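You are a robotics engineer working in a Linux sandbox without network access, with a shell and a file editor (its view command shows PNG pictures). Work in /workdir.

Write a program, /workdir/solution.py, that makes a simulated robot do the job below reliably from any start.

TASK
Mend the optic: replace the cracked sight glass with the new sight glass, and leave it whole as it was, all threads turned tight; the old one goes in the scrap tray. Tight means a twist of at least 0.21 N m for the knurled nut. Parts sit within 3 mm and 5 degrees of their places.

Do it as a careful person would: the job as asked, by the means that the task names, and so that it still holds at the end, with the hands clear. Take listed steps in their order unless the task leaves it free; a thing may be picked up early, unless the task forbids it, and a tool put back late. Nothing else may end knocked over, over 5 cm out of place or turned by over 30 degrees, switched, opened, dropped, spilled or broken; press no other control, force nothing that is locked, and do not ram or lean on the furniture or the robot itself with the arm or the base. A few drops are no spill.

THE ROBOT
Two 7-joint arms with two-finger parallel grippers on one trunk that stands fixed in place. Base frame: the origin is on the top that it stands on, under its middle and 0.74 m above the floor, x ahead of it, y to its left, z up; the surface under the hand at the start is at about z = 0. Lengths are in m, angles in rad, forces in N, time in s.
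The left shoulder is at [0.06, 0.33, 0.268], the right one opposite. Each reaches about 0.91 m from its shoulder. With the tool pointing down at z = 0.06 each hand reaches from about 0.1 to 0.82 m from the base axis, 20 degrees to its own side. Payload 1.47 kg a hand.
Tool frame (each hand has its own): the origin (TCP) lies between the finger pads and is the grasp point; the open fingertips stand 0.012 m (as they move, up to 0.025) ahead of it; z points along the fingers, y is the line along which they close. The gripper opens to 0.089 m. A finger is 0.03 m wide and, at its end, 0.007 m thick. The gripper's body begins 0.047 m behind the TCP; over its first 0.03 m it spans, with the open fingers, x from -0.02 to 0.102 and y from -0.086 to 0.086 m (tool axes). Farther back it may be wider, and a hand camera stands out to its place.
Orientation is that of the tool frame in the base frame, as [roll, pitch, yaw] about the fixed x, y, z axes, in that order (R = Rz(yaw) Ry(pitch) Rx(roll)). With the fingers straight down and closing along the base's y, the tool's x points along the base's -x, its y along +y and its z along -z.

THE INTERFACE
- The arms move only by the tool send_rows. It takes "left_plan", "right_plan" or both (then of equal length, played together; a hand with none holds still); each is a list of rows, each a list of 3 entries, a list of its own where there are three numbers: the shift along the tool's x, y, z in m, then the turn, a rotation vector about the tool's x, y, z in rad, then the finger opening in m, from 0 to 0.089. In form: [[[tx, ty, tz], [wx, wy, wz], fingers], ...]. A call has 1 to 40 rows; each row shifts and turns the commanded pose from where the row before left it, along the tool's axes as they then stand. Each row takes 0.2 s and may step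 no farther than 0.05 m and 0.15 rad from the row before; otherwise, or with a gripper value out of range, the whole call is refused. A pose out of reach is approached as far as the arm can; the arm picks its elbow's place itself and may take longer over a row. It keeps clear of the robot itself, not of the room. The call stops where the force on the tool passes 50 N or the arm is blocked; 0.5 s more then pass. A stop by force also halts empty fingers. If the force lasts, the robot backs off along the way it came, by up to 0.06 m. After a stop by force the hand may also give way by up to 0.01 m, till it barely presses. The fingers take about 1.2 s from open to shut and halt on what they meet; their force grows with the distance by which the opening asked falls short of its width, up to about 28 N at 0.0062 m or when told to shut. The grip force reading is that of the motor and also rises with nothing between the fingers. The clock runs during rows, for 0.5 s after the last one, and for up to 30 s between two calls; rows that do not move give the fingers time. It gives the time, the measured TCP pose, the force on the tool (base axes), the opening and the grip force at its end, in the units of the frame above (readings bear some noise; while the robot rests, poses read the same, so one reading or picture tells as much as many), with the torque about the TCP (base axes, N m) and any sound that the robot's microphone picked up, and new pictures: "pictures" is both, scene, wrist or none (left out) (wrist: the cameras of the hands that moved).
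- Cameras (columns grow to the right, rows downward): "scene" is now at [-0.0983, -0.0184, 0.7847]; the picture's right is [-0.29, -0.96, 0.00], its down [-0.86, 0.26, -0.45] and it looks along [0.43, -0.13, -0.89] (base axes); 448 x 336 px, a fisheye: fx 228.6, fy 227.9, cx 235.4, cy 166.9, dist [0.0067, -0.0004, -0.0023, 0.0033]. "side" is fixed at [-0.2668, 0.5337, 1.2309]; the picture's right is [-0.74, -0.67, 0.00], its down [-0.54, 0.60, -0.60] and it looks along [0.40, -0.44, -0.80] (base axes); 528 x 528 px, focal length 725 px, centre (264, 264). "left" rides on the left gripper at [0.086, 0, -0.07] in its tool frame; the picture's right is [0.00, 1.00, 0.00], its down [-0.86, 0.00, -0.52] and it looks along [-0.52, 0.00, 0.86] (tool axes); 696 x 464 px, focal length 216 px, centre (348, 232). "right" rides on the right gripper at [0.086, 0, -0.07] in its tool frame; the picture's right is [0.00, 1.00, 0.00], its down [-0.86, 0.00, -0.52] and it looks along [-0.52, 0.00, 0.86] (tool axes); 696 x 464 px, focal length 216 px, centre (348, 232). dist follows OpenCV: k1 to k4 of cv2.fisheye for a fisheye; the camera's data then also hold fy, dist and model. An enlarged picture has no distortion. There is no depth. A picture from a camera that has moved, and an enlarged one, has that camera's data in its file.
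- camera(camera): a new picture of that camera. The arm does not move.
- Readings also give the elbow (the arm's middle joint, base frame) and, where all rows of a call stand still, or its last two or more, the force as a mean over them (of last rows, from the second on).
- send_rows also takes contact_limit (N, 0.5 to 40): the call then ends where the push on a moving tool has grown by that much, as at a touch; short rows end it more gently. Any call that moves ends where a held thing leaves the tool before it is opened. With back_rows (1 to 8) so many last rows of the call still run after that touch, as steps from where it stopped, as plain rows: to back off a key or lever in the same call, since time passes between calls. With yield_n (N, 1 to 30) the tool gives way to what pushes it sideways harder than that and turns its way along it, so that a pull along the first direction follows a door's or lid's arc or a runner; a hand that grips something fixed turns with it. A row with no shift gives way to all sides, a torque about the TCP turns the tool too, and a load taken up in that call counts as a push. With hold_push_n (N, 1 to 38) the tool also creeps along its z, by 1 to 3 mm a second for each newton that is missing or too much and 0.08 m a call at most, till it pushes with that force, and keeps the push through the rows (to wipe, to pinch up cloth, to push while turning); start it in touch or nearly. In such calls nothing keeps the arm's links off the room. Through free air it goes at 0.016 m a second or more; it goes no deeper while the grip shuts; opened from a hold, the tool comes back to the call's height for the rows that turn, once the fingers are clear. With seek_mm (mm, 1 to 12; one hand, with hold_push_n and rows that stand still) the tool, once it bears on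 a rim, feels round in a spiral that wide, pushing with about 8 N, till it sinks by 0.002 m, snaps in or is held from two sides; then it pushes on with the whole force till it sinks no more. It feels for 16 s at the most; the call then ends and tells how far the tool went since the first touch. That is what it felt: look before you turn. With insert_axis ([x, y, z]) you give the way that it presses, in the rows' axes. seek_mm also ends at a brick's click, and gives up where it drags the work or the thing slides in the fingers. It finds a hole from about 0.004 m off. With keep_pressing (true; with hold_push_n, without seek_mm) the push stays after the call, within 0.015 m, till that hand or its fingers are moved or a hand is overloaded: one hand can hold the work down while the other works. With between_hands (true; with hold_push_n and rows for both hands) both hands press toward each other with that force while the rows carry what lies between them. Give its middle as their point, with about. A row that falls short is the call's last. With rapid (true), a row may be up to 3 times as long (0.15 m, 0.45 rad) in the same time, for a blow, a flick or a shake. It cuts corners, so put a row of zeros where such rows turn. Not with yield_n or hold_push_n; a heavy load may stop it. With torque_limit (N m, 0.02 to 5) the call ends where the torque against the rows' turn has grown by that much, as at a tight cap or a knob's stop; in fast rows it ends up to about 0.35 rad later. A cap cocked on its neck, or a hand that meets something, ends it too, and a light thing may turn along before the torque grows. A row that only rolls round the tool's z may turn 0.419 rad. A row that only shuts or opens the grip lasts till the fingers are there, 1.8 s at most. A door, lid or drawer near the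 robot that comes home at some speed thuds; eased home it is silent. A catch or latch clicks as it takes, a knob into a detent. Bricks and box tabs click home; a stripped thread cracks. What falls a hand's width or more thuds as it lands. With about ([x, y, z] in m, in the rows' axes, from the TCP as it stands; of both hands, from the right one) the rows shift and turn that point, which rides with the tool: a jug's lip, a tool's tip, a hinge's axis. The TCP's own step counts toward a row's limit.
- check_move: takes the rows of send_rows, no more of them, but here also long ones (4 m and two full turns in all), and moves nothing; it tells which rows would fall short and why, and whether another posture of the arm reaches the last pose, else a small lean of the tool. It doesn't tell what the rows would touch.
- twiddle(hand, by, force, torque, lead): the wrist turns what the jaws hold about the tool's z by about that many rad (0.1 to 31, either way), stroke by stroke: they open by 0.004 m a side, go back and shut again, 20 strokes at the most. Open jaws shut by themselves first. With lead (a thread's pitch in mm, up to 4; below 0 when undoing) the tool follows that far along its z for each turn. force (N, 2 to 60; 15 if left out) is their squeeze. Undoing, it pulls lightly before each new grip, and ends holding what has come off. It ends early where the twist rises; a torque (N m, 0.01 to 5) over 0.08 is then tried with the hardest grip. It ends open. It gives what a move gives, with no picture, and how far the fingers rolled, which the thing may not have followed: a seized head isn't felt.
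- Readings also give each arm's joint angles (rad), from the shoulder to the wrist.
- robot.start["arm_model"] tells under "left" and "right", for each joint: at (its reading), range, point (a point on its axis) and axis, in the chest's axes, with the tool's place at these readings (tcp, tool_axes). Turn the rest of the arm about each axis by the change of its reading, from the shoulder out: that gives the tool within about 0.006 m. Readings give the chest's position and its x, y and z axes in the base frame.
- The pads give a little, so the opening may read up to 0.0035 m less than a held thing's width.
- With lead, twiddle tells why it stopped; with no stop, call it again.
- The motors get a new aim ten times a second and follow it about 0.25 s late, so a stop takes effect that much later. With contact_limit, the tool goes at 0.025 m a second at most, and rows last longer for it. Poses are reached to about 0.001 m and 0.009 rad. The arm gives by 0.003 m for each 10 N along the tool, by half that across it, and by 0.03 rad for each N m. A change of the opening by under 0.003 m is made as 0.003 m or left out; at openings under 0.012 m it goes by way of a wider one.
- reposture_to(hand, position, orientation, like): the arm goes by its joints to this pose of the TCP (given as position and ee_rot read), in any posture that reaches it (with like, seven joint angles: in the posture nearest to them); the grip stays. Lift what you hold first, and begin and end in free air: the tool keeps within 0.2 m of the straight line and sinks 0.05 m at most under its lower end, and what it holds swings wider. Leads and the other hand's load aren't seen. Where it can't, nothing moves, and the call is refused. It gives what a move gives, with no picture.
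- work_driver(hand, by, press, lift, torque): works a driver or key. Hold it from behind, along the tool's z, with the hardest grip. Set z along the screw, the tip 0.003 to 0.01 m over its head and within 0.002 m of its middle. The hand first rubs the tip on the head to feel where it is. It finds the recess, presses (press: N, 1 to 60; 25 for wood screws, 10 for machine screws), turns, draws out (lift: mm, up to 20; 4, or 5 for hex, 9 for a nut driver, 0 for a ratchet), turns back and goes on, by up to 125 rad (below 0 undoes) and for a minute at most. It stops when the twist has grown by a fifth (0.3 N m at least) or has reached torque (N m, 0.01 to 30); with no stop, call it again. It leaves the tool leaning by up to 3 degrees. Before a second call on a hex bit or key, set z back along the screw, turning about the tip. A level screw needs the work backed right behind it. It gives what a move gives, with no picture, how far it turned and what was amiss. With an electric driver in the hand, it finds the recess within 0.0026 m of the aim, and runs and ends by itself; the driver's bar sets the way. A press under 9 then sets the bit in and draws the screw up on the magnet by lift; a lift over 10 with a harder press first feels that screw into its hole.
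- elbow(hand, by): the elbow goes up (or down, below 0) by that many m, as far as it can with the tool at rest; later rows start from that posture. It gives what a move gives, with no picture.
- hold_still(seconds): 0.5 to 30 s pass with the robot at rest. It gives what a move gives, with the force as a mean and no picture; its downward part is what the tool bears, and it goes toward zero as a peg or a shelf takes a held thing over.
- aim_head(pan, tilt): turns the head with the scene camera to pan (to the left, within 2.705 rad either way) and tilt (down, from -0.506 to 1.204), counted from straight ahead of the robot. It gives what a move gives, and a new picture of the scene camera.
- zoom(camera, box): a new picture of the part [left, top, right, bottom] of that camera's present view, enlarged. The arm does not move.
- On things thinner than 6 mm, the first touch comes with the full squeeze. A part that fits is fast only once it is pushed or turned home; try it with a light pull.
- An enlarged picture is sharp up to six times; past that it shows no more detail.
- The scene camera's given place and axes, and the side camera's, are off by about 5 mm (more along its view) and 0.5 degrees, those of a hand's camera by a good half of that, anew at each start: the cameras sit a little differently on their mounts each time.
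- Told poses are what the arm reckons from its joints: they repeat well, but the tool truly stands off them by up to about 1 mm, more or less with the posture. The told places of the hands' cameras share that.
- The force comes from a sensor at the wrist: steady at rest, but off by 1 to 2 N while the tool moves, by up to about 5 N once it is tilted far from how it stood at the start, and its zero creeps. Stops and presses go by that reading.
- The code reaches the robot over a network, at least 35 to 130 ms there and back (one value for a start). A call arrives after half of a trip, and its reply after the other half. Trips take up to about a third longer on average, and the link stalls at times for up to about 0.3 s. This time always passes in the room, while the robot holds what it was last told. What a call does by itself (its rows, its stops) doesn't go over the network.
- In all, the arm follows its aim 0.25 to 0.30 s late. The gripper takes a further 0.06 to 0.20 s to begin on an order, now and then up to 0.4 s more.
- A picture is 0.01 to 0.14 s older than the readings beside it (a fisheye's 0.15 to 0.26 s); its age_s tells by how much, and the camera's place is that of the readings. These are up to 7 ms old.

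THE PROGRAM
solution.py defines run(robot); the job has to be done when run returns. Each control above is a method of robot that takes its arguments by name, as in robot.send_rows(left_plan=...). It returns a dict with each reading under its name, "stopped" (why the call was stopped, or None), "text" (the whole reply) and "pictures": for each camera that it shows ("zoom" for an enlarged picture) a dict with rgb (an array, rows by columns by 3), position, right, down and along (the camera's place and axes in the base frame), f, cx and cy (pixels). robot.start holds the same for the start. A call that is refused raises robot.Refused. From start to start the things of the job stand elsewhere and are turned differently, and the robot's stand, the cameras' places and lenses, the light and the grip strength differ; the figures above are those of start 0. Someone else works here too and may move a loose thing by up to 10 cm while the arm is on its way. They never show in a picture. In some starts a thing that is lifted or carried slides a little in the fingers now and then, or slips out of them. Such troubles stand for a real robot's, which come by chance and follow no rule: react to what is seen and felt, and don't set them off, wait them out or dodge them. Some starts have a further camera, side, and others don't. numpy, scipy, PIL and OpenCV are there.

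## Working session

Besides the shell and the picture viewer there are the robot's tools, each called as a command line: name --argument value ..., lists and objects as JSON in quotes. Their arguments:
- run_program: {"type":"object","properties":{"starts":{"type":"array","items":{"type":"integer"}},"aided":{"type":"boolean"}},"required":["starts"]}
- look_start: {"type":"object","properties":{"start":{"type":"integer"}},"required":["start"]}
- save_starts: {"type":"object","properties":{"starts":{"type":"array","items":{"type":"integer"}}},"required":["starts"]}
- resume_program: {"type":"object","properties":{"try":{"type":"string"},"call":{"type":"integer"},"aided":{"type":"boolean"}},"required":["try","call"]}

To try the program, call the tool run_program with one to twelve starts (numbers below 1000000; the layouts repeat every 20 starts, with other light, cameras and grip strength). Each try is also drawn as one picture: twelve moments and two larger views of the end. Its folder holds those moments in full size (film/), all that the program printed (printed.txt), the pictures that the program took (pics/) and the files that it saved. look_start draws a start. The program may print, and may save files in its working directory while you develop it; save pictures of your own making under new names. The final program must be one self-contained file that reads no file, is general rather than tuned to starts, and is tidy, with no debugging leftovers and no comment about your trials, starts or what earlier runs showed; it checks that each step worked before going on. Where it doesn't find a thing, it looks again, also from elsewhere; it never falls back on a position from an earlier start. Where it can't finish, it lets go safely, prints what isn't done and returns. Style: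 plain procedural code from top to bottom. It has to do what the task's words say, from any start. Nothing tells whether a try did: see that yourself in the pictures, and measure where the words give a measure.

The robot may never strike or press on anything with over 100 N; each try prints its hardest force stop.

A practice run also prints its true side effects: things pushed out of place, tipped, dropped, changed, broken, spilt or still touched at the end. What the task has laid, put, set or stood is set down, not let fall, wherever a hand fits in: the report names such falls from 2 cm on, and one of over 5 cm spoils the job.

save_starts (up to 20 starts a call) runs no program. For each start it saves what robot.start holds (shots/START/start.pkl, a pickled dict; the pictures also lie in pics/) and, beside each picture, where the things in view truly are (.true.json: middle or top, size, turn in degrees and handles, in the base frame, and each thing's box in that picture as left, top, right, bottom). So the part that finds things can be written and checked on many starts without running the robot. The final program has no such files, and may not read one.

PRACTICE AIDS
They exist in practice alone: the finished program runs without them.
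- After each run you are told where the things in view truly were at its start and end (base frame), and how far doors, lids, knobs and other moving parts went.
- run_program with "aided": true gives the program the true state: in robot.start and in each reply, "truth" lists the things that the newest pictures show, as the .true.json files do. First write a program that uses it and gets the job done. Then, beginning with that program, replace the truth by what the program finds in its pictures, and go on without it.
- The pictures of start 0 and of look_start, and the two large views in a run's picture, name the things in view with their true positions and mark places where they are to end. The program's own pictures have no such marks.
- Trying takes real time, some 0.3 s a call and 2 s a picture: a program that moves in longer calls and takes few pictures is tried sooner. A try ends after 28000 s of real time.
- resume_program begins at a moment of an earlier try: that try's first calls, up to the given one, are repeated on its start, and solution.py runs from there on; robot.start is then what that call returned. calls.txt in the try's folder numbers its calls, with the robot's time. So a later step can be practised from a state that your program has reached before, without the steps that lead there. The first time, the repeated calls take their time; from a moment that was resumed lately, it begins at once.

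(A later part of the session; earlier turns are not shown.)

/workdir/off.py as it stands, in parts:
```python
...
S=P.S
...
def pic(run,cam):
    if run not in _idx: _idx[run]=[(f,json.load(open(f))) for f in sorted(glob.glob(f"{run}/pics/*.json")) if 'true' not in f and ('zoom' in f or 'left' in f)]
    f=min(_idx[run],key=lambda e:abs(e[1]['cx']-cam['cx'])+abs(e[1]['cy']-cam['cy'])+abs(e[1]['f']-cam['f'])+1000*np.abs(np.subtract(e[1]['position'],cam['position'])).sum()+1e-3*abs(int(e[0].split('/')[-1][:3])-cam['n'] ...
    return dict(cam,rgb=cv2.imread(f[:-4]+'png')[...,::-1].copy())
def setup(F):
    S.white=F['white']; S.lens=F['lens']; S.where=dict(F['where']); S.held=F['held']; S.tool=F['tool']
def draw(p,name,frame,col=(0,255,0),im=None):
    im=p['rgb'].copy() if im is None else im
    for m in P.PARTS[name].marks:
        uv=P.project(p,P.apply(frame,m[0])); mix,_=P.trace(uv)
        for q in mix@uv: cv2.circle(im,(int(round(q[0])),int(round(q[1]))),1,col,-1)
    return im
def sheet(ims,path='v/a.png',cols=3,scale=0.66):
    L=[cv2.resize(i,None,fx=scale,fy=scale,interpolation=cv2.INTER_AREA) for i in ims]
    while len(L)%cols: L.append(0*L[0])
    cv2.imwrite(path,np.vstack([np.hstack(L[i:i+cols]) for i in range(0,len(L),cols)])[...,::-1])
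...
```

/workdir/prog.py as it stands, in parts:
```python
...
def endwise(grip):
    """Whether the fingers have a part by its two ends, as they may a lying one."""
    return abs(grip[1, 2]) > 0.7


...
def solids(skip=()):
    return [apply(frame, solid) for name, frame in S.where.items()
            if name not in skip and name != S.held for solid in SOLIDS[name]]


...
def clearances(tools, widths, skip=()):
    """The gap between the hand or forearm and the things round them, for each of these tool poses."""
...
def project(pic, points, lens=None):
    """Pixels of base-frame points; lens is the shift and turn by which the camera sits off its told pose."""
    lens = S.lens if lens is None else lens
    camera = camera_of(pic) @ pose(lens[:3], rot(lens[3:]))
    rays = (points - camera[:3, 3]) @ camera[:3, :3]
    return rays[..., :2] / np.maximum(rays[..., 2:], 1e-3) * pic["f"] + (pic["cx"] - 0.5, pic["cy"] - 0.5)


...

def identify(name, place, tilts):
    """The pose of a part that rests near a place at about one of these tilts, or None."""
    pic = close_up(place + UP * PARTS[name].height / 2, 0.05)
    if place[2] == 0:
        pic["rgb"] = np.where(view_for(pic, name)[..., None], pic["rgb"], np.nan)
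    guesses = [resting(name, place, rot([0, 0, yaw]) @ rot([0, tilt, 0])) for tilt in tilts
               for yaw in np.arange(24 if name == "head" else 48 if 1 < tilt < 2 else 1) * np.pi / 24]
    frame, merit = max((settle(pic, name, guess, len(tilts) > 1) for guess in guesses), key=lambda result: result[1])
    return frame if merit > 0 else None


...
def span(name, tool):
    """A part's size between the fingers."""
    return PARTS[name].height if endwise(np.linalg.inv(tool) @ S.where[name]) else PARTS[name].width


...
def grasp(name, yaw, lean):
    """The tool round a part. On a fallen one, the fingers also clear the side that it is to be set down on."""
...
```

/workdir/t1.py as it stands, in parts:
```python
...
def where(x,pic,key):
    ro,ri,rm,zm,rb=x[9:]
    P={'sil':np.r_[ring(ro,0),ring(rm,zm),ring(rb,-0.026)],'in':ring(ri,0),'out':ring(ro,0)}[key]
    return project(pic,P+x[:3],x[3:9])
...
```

run_program --starts '[82,85,81,87,88,90,91,92]' --aided true

```text
start 82: the program ran to its end; ended at 1246 s after 1053 calls; force stops 0; side effects: none; picture: runs/029_start82/film.png
truly, at the start (base frame, m): new sight glass middle [0.257, 0.063, 0.019], turned -4.0 degrees; top seal middle [0.255, 0.22, 0.116], turned -90.0 degrees; optic head middle [0.255, 0.22, 0.132], turned -90.0 degrees; knurled nut middle [0.255, 0.22, 0.16], turned -90.0 degrees; cork middle [0.255, 0.22, 0.168], turned -90.0 degrees; cracked sight glass middle [0.255, 0.22, 0.095], turned -90.0 degrees; optic scrap top [0.156, -0.059, 0.004], turned -53.0 degrees; leaflet middle [0.447, 0.213, 0.133], turned -84.0 degrees; clamp bar middle [0.335, 0.66, 0.004], turned -97.0 degrees
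truly, at the end (base frame, m): new sight glass middle [0.255, 0.22, 0.095], turned -5.0 degrees; top seal middle [0.255, 0.22, 0.116], turned 14.0 degrees; optic head middle [0.255, 0.22, 0.132], turned -89.0 degrees; knurled nut middle [0.197, 0.002, 0.014], turned 18.0 degrees; cork middle [0.2, -0.005, 0.013], turned 18.0 degrees; cracked sight glass middle [0.159, -0.06, 0.023], turned -107.0 degrees; optic scrap top [0.156, -0.059, 0.004], turned -53.0 degrees; scrap tray middle [0.156, -0.059, 0.015], turned -53.0 degrees; leaflet middle [0.447, 0.213, 0.133], turned -84.0 degrees
test drop seal 0.132
Setback: the seal slipped out of the fingers.
Setback: the seal is not where it was.
Setback: the seal slipped out of the fingers.
test drop old glass 0.201
Setback: the old glass slipped out of the fingers.
Setback: the hand has no room there.
Setback: the hand has no room there.
test drop nut 0.194
Setback: the nut slipped out of the fingers.
Setback: the nut slipped out of the fingers.
Setback: the hand has no room there.
Setback: the hand has no room there.
Setback: the hand has no room there.
Setback: the hand has no room there.
Setback: the hand has no room there.
Setback: the hand has no room there.
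Setback: the hand has no room there.
Setback: the hand has no room there.
Setback: the hand has no room there.
Setback: the hand has no room there.
Setback: the hand has no room there.
Setback: the hand has no room there.
Stopped, as the nut could not be moved. Still to do: screw on the nut
calls 1053 t 1245.9

start 85: the program ran to its end; ended at 1067 s after 748 calls; force stops 0; side effects: none; picture: runs/029_start85/film.png
truly, at the start (base frame, m): new sight glass middle [0.094, 0.148, 0.019], turned 41.0 degrees; top seal middle [0.205, 0.12, 0.116], turned -90.0 degrees; optic head middle [0.205, 0.12, 0.132], turned -90.0 degrees; knurled nut middle [0.205, 0.12, 0.16], turned -90.0 degrees; cork middle [0.205, 0.12, 0.168], turned -90.0 degrees; cracked sight glass middle [0.205, 0.12, 0.095], turned -90.0 degrees; optic scrap top [0.117, -0.179, 0.004], turned -156.0 degrees; leaflet middle [0.427, 0.075, 0.133], turned -102.0 degrees
truly, at the end (base frame, m): new sight glass middle [0.205, 0.12, 0.095], turned 59.0 degrees; top seal middle [0.205, 0.12, 0.116], turned -22.0 degrees; optic head middle [0.205, 0.12, 0.132], turned -91.0 degrees; knurled nut middle [0.205, 0.12, 0.16], turned 20.0 degrees; cork middle [0.205, 0.12, 0.168], turned 20.0 degrees; cracked sight glass middle [0.119, -0.18, 0.023], turned -68.0 degrees; optic scrap top [0.117, -0.179, 0.004], turned -156.0 degrees; leaflet middle [0.427, 0.075, 0.133], turned -102.0 degrees
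test drop seal 0.162
Setback: the seal slipped out of the fingers.
test drop seal 0.193
Setback: the seal slipped out of the fingers.
Setback: the head is not where it was.
test drop nut 0.194
Setback: the nut slipped out of the fingers.
The new glass is in, the nut is tight and the old glass is in the tray.
calls 748 t 1067.1

start 81: the program ran to its end; ended at 871 s after 637 calls; force stops 0; side effects: optic glass old was dropped, not set down; picture: runs/029_start81/film.png
truly, at the start (base frame, m): new sight glass middle [0.357, 0.032, 0.019], turned -107.0 degrees; top seal middle [0.255, 0.12, 0.116], turned -90.0 degrees; optic head middle [0.255, 0.12, 0.132], turned -90.0 degrees; knurled nut middle [0.255, 0.12, 0.16], turned -90.0 degrees; cork middle [0.255, 0.12, 0.168], turned -90.0 degrees; cracked sight glass middle [0.255, 0.12, 0.095], turned -90.0 degrees; optic scrap top [0.284, -0.099, 0.004], turned -94.0 degrees; leaflet middle [0.517, 0.065, 0.133], turned -87.0 degrees; scrap tray middle [0.284, -0.099, 0.015], turned -94.0 degrees
truly, at the end (base frame, m): new sight glass middle [0.255, 0.12, 0.095], turned -75.0 degrees; top seal middle [0.255, 0.12, 0.116], turned 145.0 degrees; optic head middle [0.255, 0.12, 0.132], turned -90.0 degrees; knurled nut middle [0.255, 0.12, 0.16], turned 171.0 degrees; cork middle [0.255, 0.12, 0.168], turned 171.0 degrees; cracked sight glass middle [0.314, -0.12, 0.023], turned -44.0 degrees; optic scrap top [0.285, -0.099, 0.004], turned -94.0 degrees; leaflet middle [0.517, 0.065, 0.133], turned -87.0 degrees; scrap tray middle [0.285, -0.099, 0.015], turned -94.0 degrees
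test drop old glass 0.202
Setback: the old glass slipped out of the fingers.
Setback: the old glass is not where it was.
test drop new glass 0.154
Setback: the new glass slipped out of the fingers.
test drop seal 0.192
Setback: the seal slipped out of the fingers.
The new glass is in, the nut is tight and the old glass is in the tray.
calls 637 t 870.7

start 87: the program ran to its end; ended at 939 s after 941 calls; force stops 0; side effects: none; picture: runs/029_start87/film.png
truly, at the start (base frame, m): new sight glass middle [0.289, 0.053, 0.019], turned -28.0 degrees; top seal middle [0.205, 0.22, 0.116], turned -90.0 degrees; optic head middle [0.205, 0.22, 0.132], turned -90.0 degrees; knurled nut middle [0.205, 0.22, 0.16], turned -90.0 degrees; cork middle [0.205, 0.22, 0.168], turned -90.0 degrees; cracked sight glass middle [0.205, 0.22, 0.095], turned -90.0 degrees; optic scrap top [0.149, 0.038, 0.004], turned 75.0 degrees; leaflet middle [0.447, 0.189, 0.133], turned -87.0 degrees; clamp bar middle [0.285, 0.66, 0.004], turned -97.0 degrees
truly, at the end (base frame, m): new sight glass middle [0.205, 0.22, 0.095], turned -28.0 degrees; top seal middle [0.205, 0.22, 0.116], turned 98.0 degrees; optic head middle [0.19, 0.116, 0.021], turned 30.0 degrees; knurled nut middle [0.251, -0.02, 0.019], turned -90.0 degrees; cork middle [0.251, -0.02, 0.027], turned -90.0 degrees; cracked sight glass middle [0.151, 0.03, 0.023], turned -136.0 degrees; optic scrap top [0.149, 0.031, 0.004], turned 71.0 degrees; scrap tray middle [0.149, 0.031, 0.015], turned 71.0 degrees; leaflet middle [0.447, 0.189, 0.133], turned -87.0 degrees
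test drop seal 0.193
Setback: the seal slipped out of the fingers.
test drop head 0.193
Setback: the head slipped out of the fingers.
Setback: the hand has no room there.
Setback: the hand has no room there.
Setback: the hand has no room there.
Setback: the hand has no room there.
Setback: the hand has no room there.
Setback: the hand has no room there.
Setback: the hand has no room there.
Setback: the hand has no room there.
Setback: the hand has no room there.
Setback: the hand has no room there.
Setback: the hand has no room there.
Setback: the hand has no room there.
Setback: the hand has no room there.
Stopped, as the head could not be moved. Still to do: fit the head, screw on the nut
calls 941 t 939.2

start 88: the program ran to its end; ended at 413 s after 338 calls; force stops 0; side effects: none; picture: runs/029_start88/film.png
truly, at the start (base frame, m): new sight glass middle [0.348, 0.171, 0.019], turned -169.0 degrees; top seal middle [0.255, 0.17, 0.116], turned -90.0 degrees; optic head middle [0.255, 0.17, 0.132], turned -90.0 degrees; knurled nut middle [0.255, 0.17, 0.16], turned -90.0 degrees; cork middle [0.255, 0.17, 0.168], turned -90.0 degrees; cracked sight glass middle [0.255, 0.17, 0.095], turned -90.0 degrees; optic scrap top [0.202, 0.0, 0.004], turned -80.0 degrees; scrap tray middle [0.202, 0.0, 0.015], turned -80.0 degrees; leaflet middle [0.513, 0.276, 0.133], turned -98.0 degrees
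truly, at the end (base frame, m): new sight glass middle [0.348, 0.171, 0.019], turned -169.0 degrees; top seal middle [0.255, 0.17, 0.116], turned -90.0 degrees; optic head middle [0.255, 0.17, 0.132], turned -90.0 degrees; knurled nut middle [0.282, -0.04, 0.014], turned -160.0 degrees; cork middle [0.278, -0.033, 0.013], turned -160.0 degrees; cracked sight glass middle [0.255, 0.17, 0.095], turned -90.0 degrees; optic scrap top [0.202, 0.0, 0.004], turned -80.0 degrees; leaflet middle [0.515, 0.276, 0.133], turned -98.0 degrees; scrap tray middle [0.202, 0.0, 0.015], turned -80.0 degrees
Setback: the nut slipped out of the fingers.
Setback: the hand has no room there.
Setback: the hand has no room there.
Setback: the hand has no room there.
Setback: the hand has no room there.
Setback: the hand has no room there.
Setback: the hand has no room there.
Setback: the hand has no room there.
Setback: the hand has no room there.
Setback: the hand has no room there.
Setback: the hand has no room there.
Setback: the hand has no room there.
Setback: the hand has no room there.
Setback: the hand has no room there.
Stopped, as the nut could not be moved. Still to do: take off the nut, take off the head, take off the seal, scrap the old glass, fit the new glass, fit the seal, fit the head, screw on the nut
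calls 338 t 412.8

start 90: the program ran to its end; ended at 1087 s after 762 calls; force stops 0; side effects: none; picture: runs/029_start90/film.png
truly, at the start (base frame, m): new sight glass middle [0.238, 0.007, 0.019], turned 140.0 degrees; top seal middle [0.255, 0.17, 0.116], turned -90.0 degrees; optic head middle [0.255, 0.17, 0.132], turned -90.0 degrees; knurled nut middle [0.255, 0.17, 0.16], turned -90.0 degrees; cork middle [0.255, 0.17, 0.168], turned -90.0 degrees; cracked sight glass middle [0.255, 0.17, 0.095], turned -90.0 degrees; optic scrap top [0.242, -0.161, 0.004], turned -104.0 degrees; leaflet middle [0.503, 0.161, 0.133], turned -93.0 degrees
truly, at the end (base frame, m): new sight glass middle [0.255, 0.17, 0.095], turned 140.0 degrees; top seal middle [0.255, 0.171, 0.116], turned -149.0 degrees; optic head middle [0.255, 0.17, 0.132], turned -90.0 degrees; knurled nut middle [0.255, 0.17, 0.16], turned -98.0 degrees; cork middle [0.255, 0.17, 0.168], turned -98.0 degrees; cracked sight glass middle [0.244, -0.162, 0.023], turned -104.0 degrees; optic scrap top [0.242, -0.161, 0.004], turned -104.0 degrees; leaflet middle [0.503, 0.161, 0.133], turned -93.0 degrees
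test drop head 0.103
Setback: the head slipped out of the fingers.
test drop seal 0.071
Setback: the seal slipped out of the fingers.
test drop seal 0.193
Setback: the seal slipped out of the fingers.
Setback: the head is the wrong way round.
The new glass is in, the nut is tight and the old glass is in the tray.
calls 762 t 1086.7

start 91: the program ran to its end; ended at 665 s after 459 calls; force stops 0; side effects: none; picture: runs/029_start91/film.png
truly, at the start (base frame, m): new sight glass middle [0.289, 0.081, 0.019], turned 73.0 degrees; top seal middle [0.205, 0.17, 0.116], turned -90.0 degrees; optic head middle [0.205, 0.17, 0.132], turned -90.0 degrees; knurled nut middle [0.205, 0.17, 0.16], turned -90.0 degrees; cork middle [0.205, 0.17, 0.168], turned -90.0 degrees; cracked sight glass middle [0.205, 0.17, 0.095], turned -90.0 degrees; optic scrap top [0.189, -0.063, 0.004], turned -154.0 degrees; clamp bar middle [0.285, 0.61, 0.004], turned -97.0 degrees; leaflet middle [0.473, 0.176, 0.133], turned -103.0 degrees
truly, at the end (base frame, m): new sight glass middle [0.271, -0.032, 0.02], turned -161.0 degrees; top seal middle [0.34, 0.309, 0.007], turned -66.0 degrees; optic head middle [0.158, 0.047, 0.009], turned -27.0 degrees; knurled nut middle [0.33, 0.23, 0.019], turned 106.0 degrees; cork middle [0.33, 0.23, 0.027], turned 106.0 degrees; cracked sight glass middle [0.192, -0.064, 0.023], turned -40.0 degrees; optic scrap top [0.189, -0.064, 0.004], turned -155.0 degrees; leaflet middle [0.473, 0.176, 0.133], turned -103.0 degrees; scrap tray middle [0.189, -0.064, 0.015], turned -155.0 degrees
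test drop head 0.19
Setback: the head slipped out of the fingers.
test drop old glass 0.203
Setback: the old glass slipped out of the fingers.
test drop new glass 0.203
Setback: the new glass slipped out of the fingers.
Setback: the hand has no room there.
Setback: the hand has no room there.
Setback: the hand has no room there.
Setback: the hand has no room there.
Setback: the hand has no room there.
Setback: the hand has no room there.
Setback: the hand has no room there.
Setback: the hand has no room there.
Setback: the hand has no room there.
Setback: the hand has no room there.
Setback: the hand has no room there.
Setback: the hand has no room there.
Setback: the hand has no room there.
Stopped, as the new glass could not be moved. Still to do: fit the new glass, fit the seal, fit the head, screw on the nut
calls 459 t 664.7

start 92: the program ran to its end; ended at 664 s after 489 calls; force stops 0; side effects: none; picture: runs/029_start92/film.png
truly, at the start (base frame, m): new sight glass middle [0.348, 0.083, 0.019], turned -113.0 degrees; top seal middle [0.255, 0.17, 0.116], turned -90.0 degrees; optic head middle [0.255, 0.17, 0.132], turned -90.0 degrees; knurled nut middle [0.255, 0.17, 0.16], turned -90.0 degrees; cork middle [0.255, 0.17, 0.168], turned -90.0 degrees; cracked sight glass middle [0.255, 0.17, 0.095], turned -90.0 degrees; optic scrap top [0.209, -0.161, 0.004], turned -112.0 degrees; leaflet middle [0.531, 0.276, 0.133], turned -89.0 degrees; clamp bar middle [0.335, 0.61, 0.004], turned -97.0 degrees
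truly, at the end (base frame, m): new sight glass middle [0.254, 0.17, 0.095], turned -113.0 degrees; top seal middle [0.254, 0.17, 0.116], turned -95.0 degrees; optic head middle [0.254, 0.17, 0.132], turned -91.0 degrees; knurled nut middle [0.255, 0.17, 0.16], turned -94.0 degrees; cork middle [0.255, 0.17, 0.168], turned -94.0 degrees; cracked sight glass middle [0.211, -0.161, 0.023], turned -90.0 degrees; optic scrap top [0.209, -0.161, 0.004], turned -112.0 degrees; leaflet middle [0.531, 0.276, 0.133], turned -89.0 degrees
test drop seal 0.071
Setback: the seal slipped out of the fingers.
test drop nut 0.03
The new glass is in, the nut is tight and the old glass is in the tray.
calls 489 t 664.2
```

```bash
cd /workdir; cat > t_room.py <<'EOF'
from off import *
import sys,t_id
ims=[]
for run in sys.argv[1:]:
    ids=pickle.load(open(f'{run}/ids.pkl','rb'))
    I=[x for x in ids if x['k']=='identify' and x['out'] is not None][-1]
    setup(I); name=I['name']; p=pic(run,I['cams'][-1]); S.where[name]=I['out']
    im=t_id.draw(p,name,I['out'])
    for sol in P.solids([name,'robot']):
        cv2.polylines(im,[cv2.convexHull(np.clip(P.project(p,sol),-5000,5000).astype(np.int32))],True,(255,255,0),1)
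    ims.append(im)
    tools=[P.grasp(name,y,l) for l in P.LEANS for y in P.YAWS[::4]+0.3]
    print(run,name,np.round(I['out'][:3,2],2))
    for other in S.where:
        if other==name: continue
        g=P.clearances(tools,[P.span(name,t)+P.PLAY for t in tools],[k for k in S.where if k!=other])*1000
        if g.min()<3: print('  ',other,np.round(g).astype(int).reshape(5,4).tolist())
    print('   endwise',[bool(P.endwise(np.linalg.inv(t)@I['out'])) for t in tools[:4]])
sheet(ims,'v/a.png',2,1.0)
EOF
python3 t_room.py runs/029_start88 runs/029_start82 runs/029_start87 runs/029_start91; grep -c "check:" runs/029_start{88,82,87,91}/log.txt; grep -B3 "MISHAP.*slipped" runs/029_start88/log.txt | cut -c1-250
```

```text
runs/029_start88 nut [-0.4  0.9 -0.2]
   robot [[67, 67, 67, 67], [105, 50, 26, 70], [26, 70, 105, 50], [120, 37, -5, 63], [-5, 63, 120, 37]]
   leaflet [[67, 67, 67, 57], [99, 50, 26, 70], [26, 70, 99, 41], [112, 37, -5, 63], [-5, 63, 112, 34]]
   tray [[-5, -4, -5, -4], [-4, -4, -5, -5], [-5, -5, -4, -4], [-5, -3, -5, -5], [-5, -5, -5, -3]]
   optic [[57, 67, 67, 67], [89, 50, 26, 70], [26, 70, 105, 50], [116, 37, -5, 63], [-5, 63, 120, 37]]
   head [[67, 67, 67, 67], [105, 50, 26, 70], [26, 70, 105, 50], [120, 37, -5, 63], [-5, 63, 120, 37]]
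   seal [[67, 67, 67, 67], [105, 50, 26, 70], [26, 70, 105, 50], [120, 37, -5, 63], [-5, 63, 120, 37]]
   old glass [[67, 67, 67, 67], [105, 50, 26, 70], [26, 70, 105, 50], [120, 37, -5, 63], [-5, 63, 120, 37]]
   new glass [[67, 67, 67, 67], [105, 50, 26, 70], [26, 70, 105, 50], [120, 37, -5, 63], [-5, 63, 120, 37]]
   endwise [False, True, False, True]
runs/029_start82 nut [ 0.   0.8 -0.7]
   endwise [True, False, True, False]
runs/029_start87 head [-0.3 -0.9 -0.2]
   endwise [True, False, True, False]
runs/029_start91 new glass [ 0.3 -0.9  0. ]
   robot [[63, 65, 63, 65], [100, 70, 31, 70], [31, 70, 100, 70], [90, 41, -10, 72], [-10, 72, 90, 41]]
   leaflet [[16, 43, 16, 4], [15, 23, 27, 40], [27, 49, 15, -19], [17, 2, -10, 48], [-10, 48, 17, -37]]
   tray [[-4, -2, -4, -2], [-3, -4, -4, -1], [-4, -1, -3, -4], [-2, 0, -10, -2], [-10, -2, -2, 0]]
   optic [[61, 65, 63, 65], [91, 62, 31, 70], [28, 70, 100, 62], [90, 41, -10, 72], [-10, 72, 90, 41]]
   nut [[63, 65, 63, 65], [100, 70, 31, 70], [31, 70, 100, 70], [90, 41, -10, 72], [-10, 72, 90, 41]]
   head [[46, 52, 46, 52], [57, 60, 31, 46], [31, 46, 57, 60], [65, 41, -10, 42], [-10, 42, 65, 41]]
   seal [[63, 65, 63, 65], [100, 70, 31, 70], [31, 70, 100, 70], [90, 41, -10, 72], [-10, 72, 90, 41]]
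   old glass [[17, 42, 17, 42], [14, 48, 18, 33], [18, 27, 14, 48], [10, 41, -10, 21], [-10, 9, 10, 41]]
   endwise [False, True, False, True]
runs/029_start88/log.txt:0
runs/029_start82/log.txt:246
runs/029_start87/log.txt:288
runs/029_start91/log.txt:0
    = best_goal at=[ 310.   50.    0.] yaw=193.8 lean=[-0. -0.] 
>>> set_down 
  #152 t=201 send22  p=[ 287.9   97.1  195.4] yaw=1.15 lean=[ 0.2  0.2] F=[0.3, 0.1, 0.2] Tz=0.0 w=18.5 g=0.1 e=-9 STOP stopped in row 13 (left hand): the held thing left the tool; the commanded pose is now the measured one ['heard: thud']
!!! MISHAP in set_down the nut slipped out of the fingers
```

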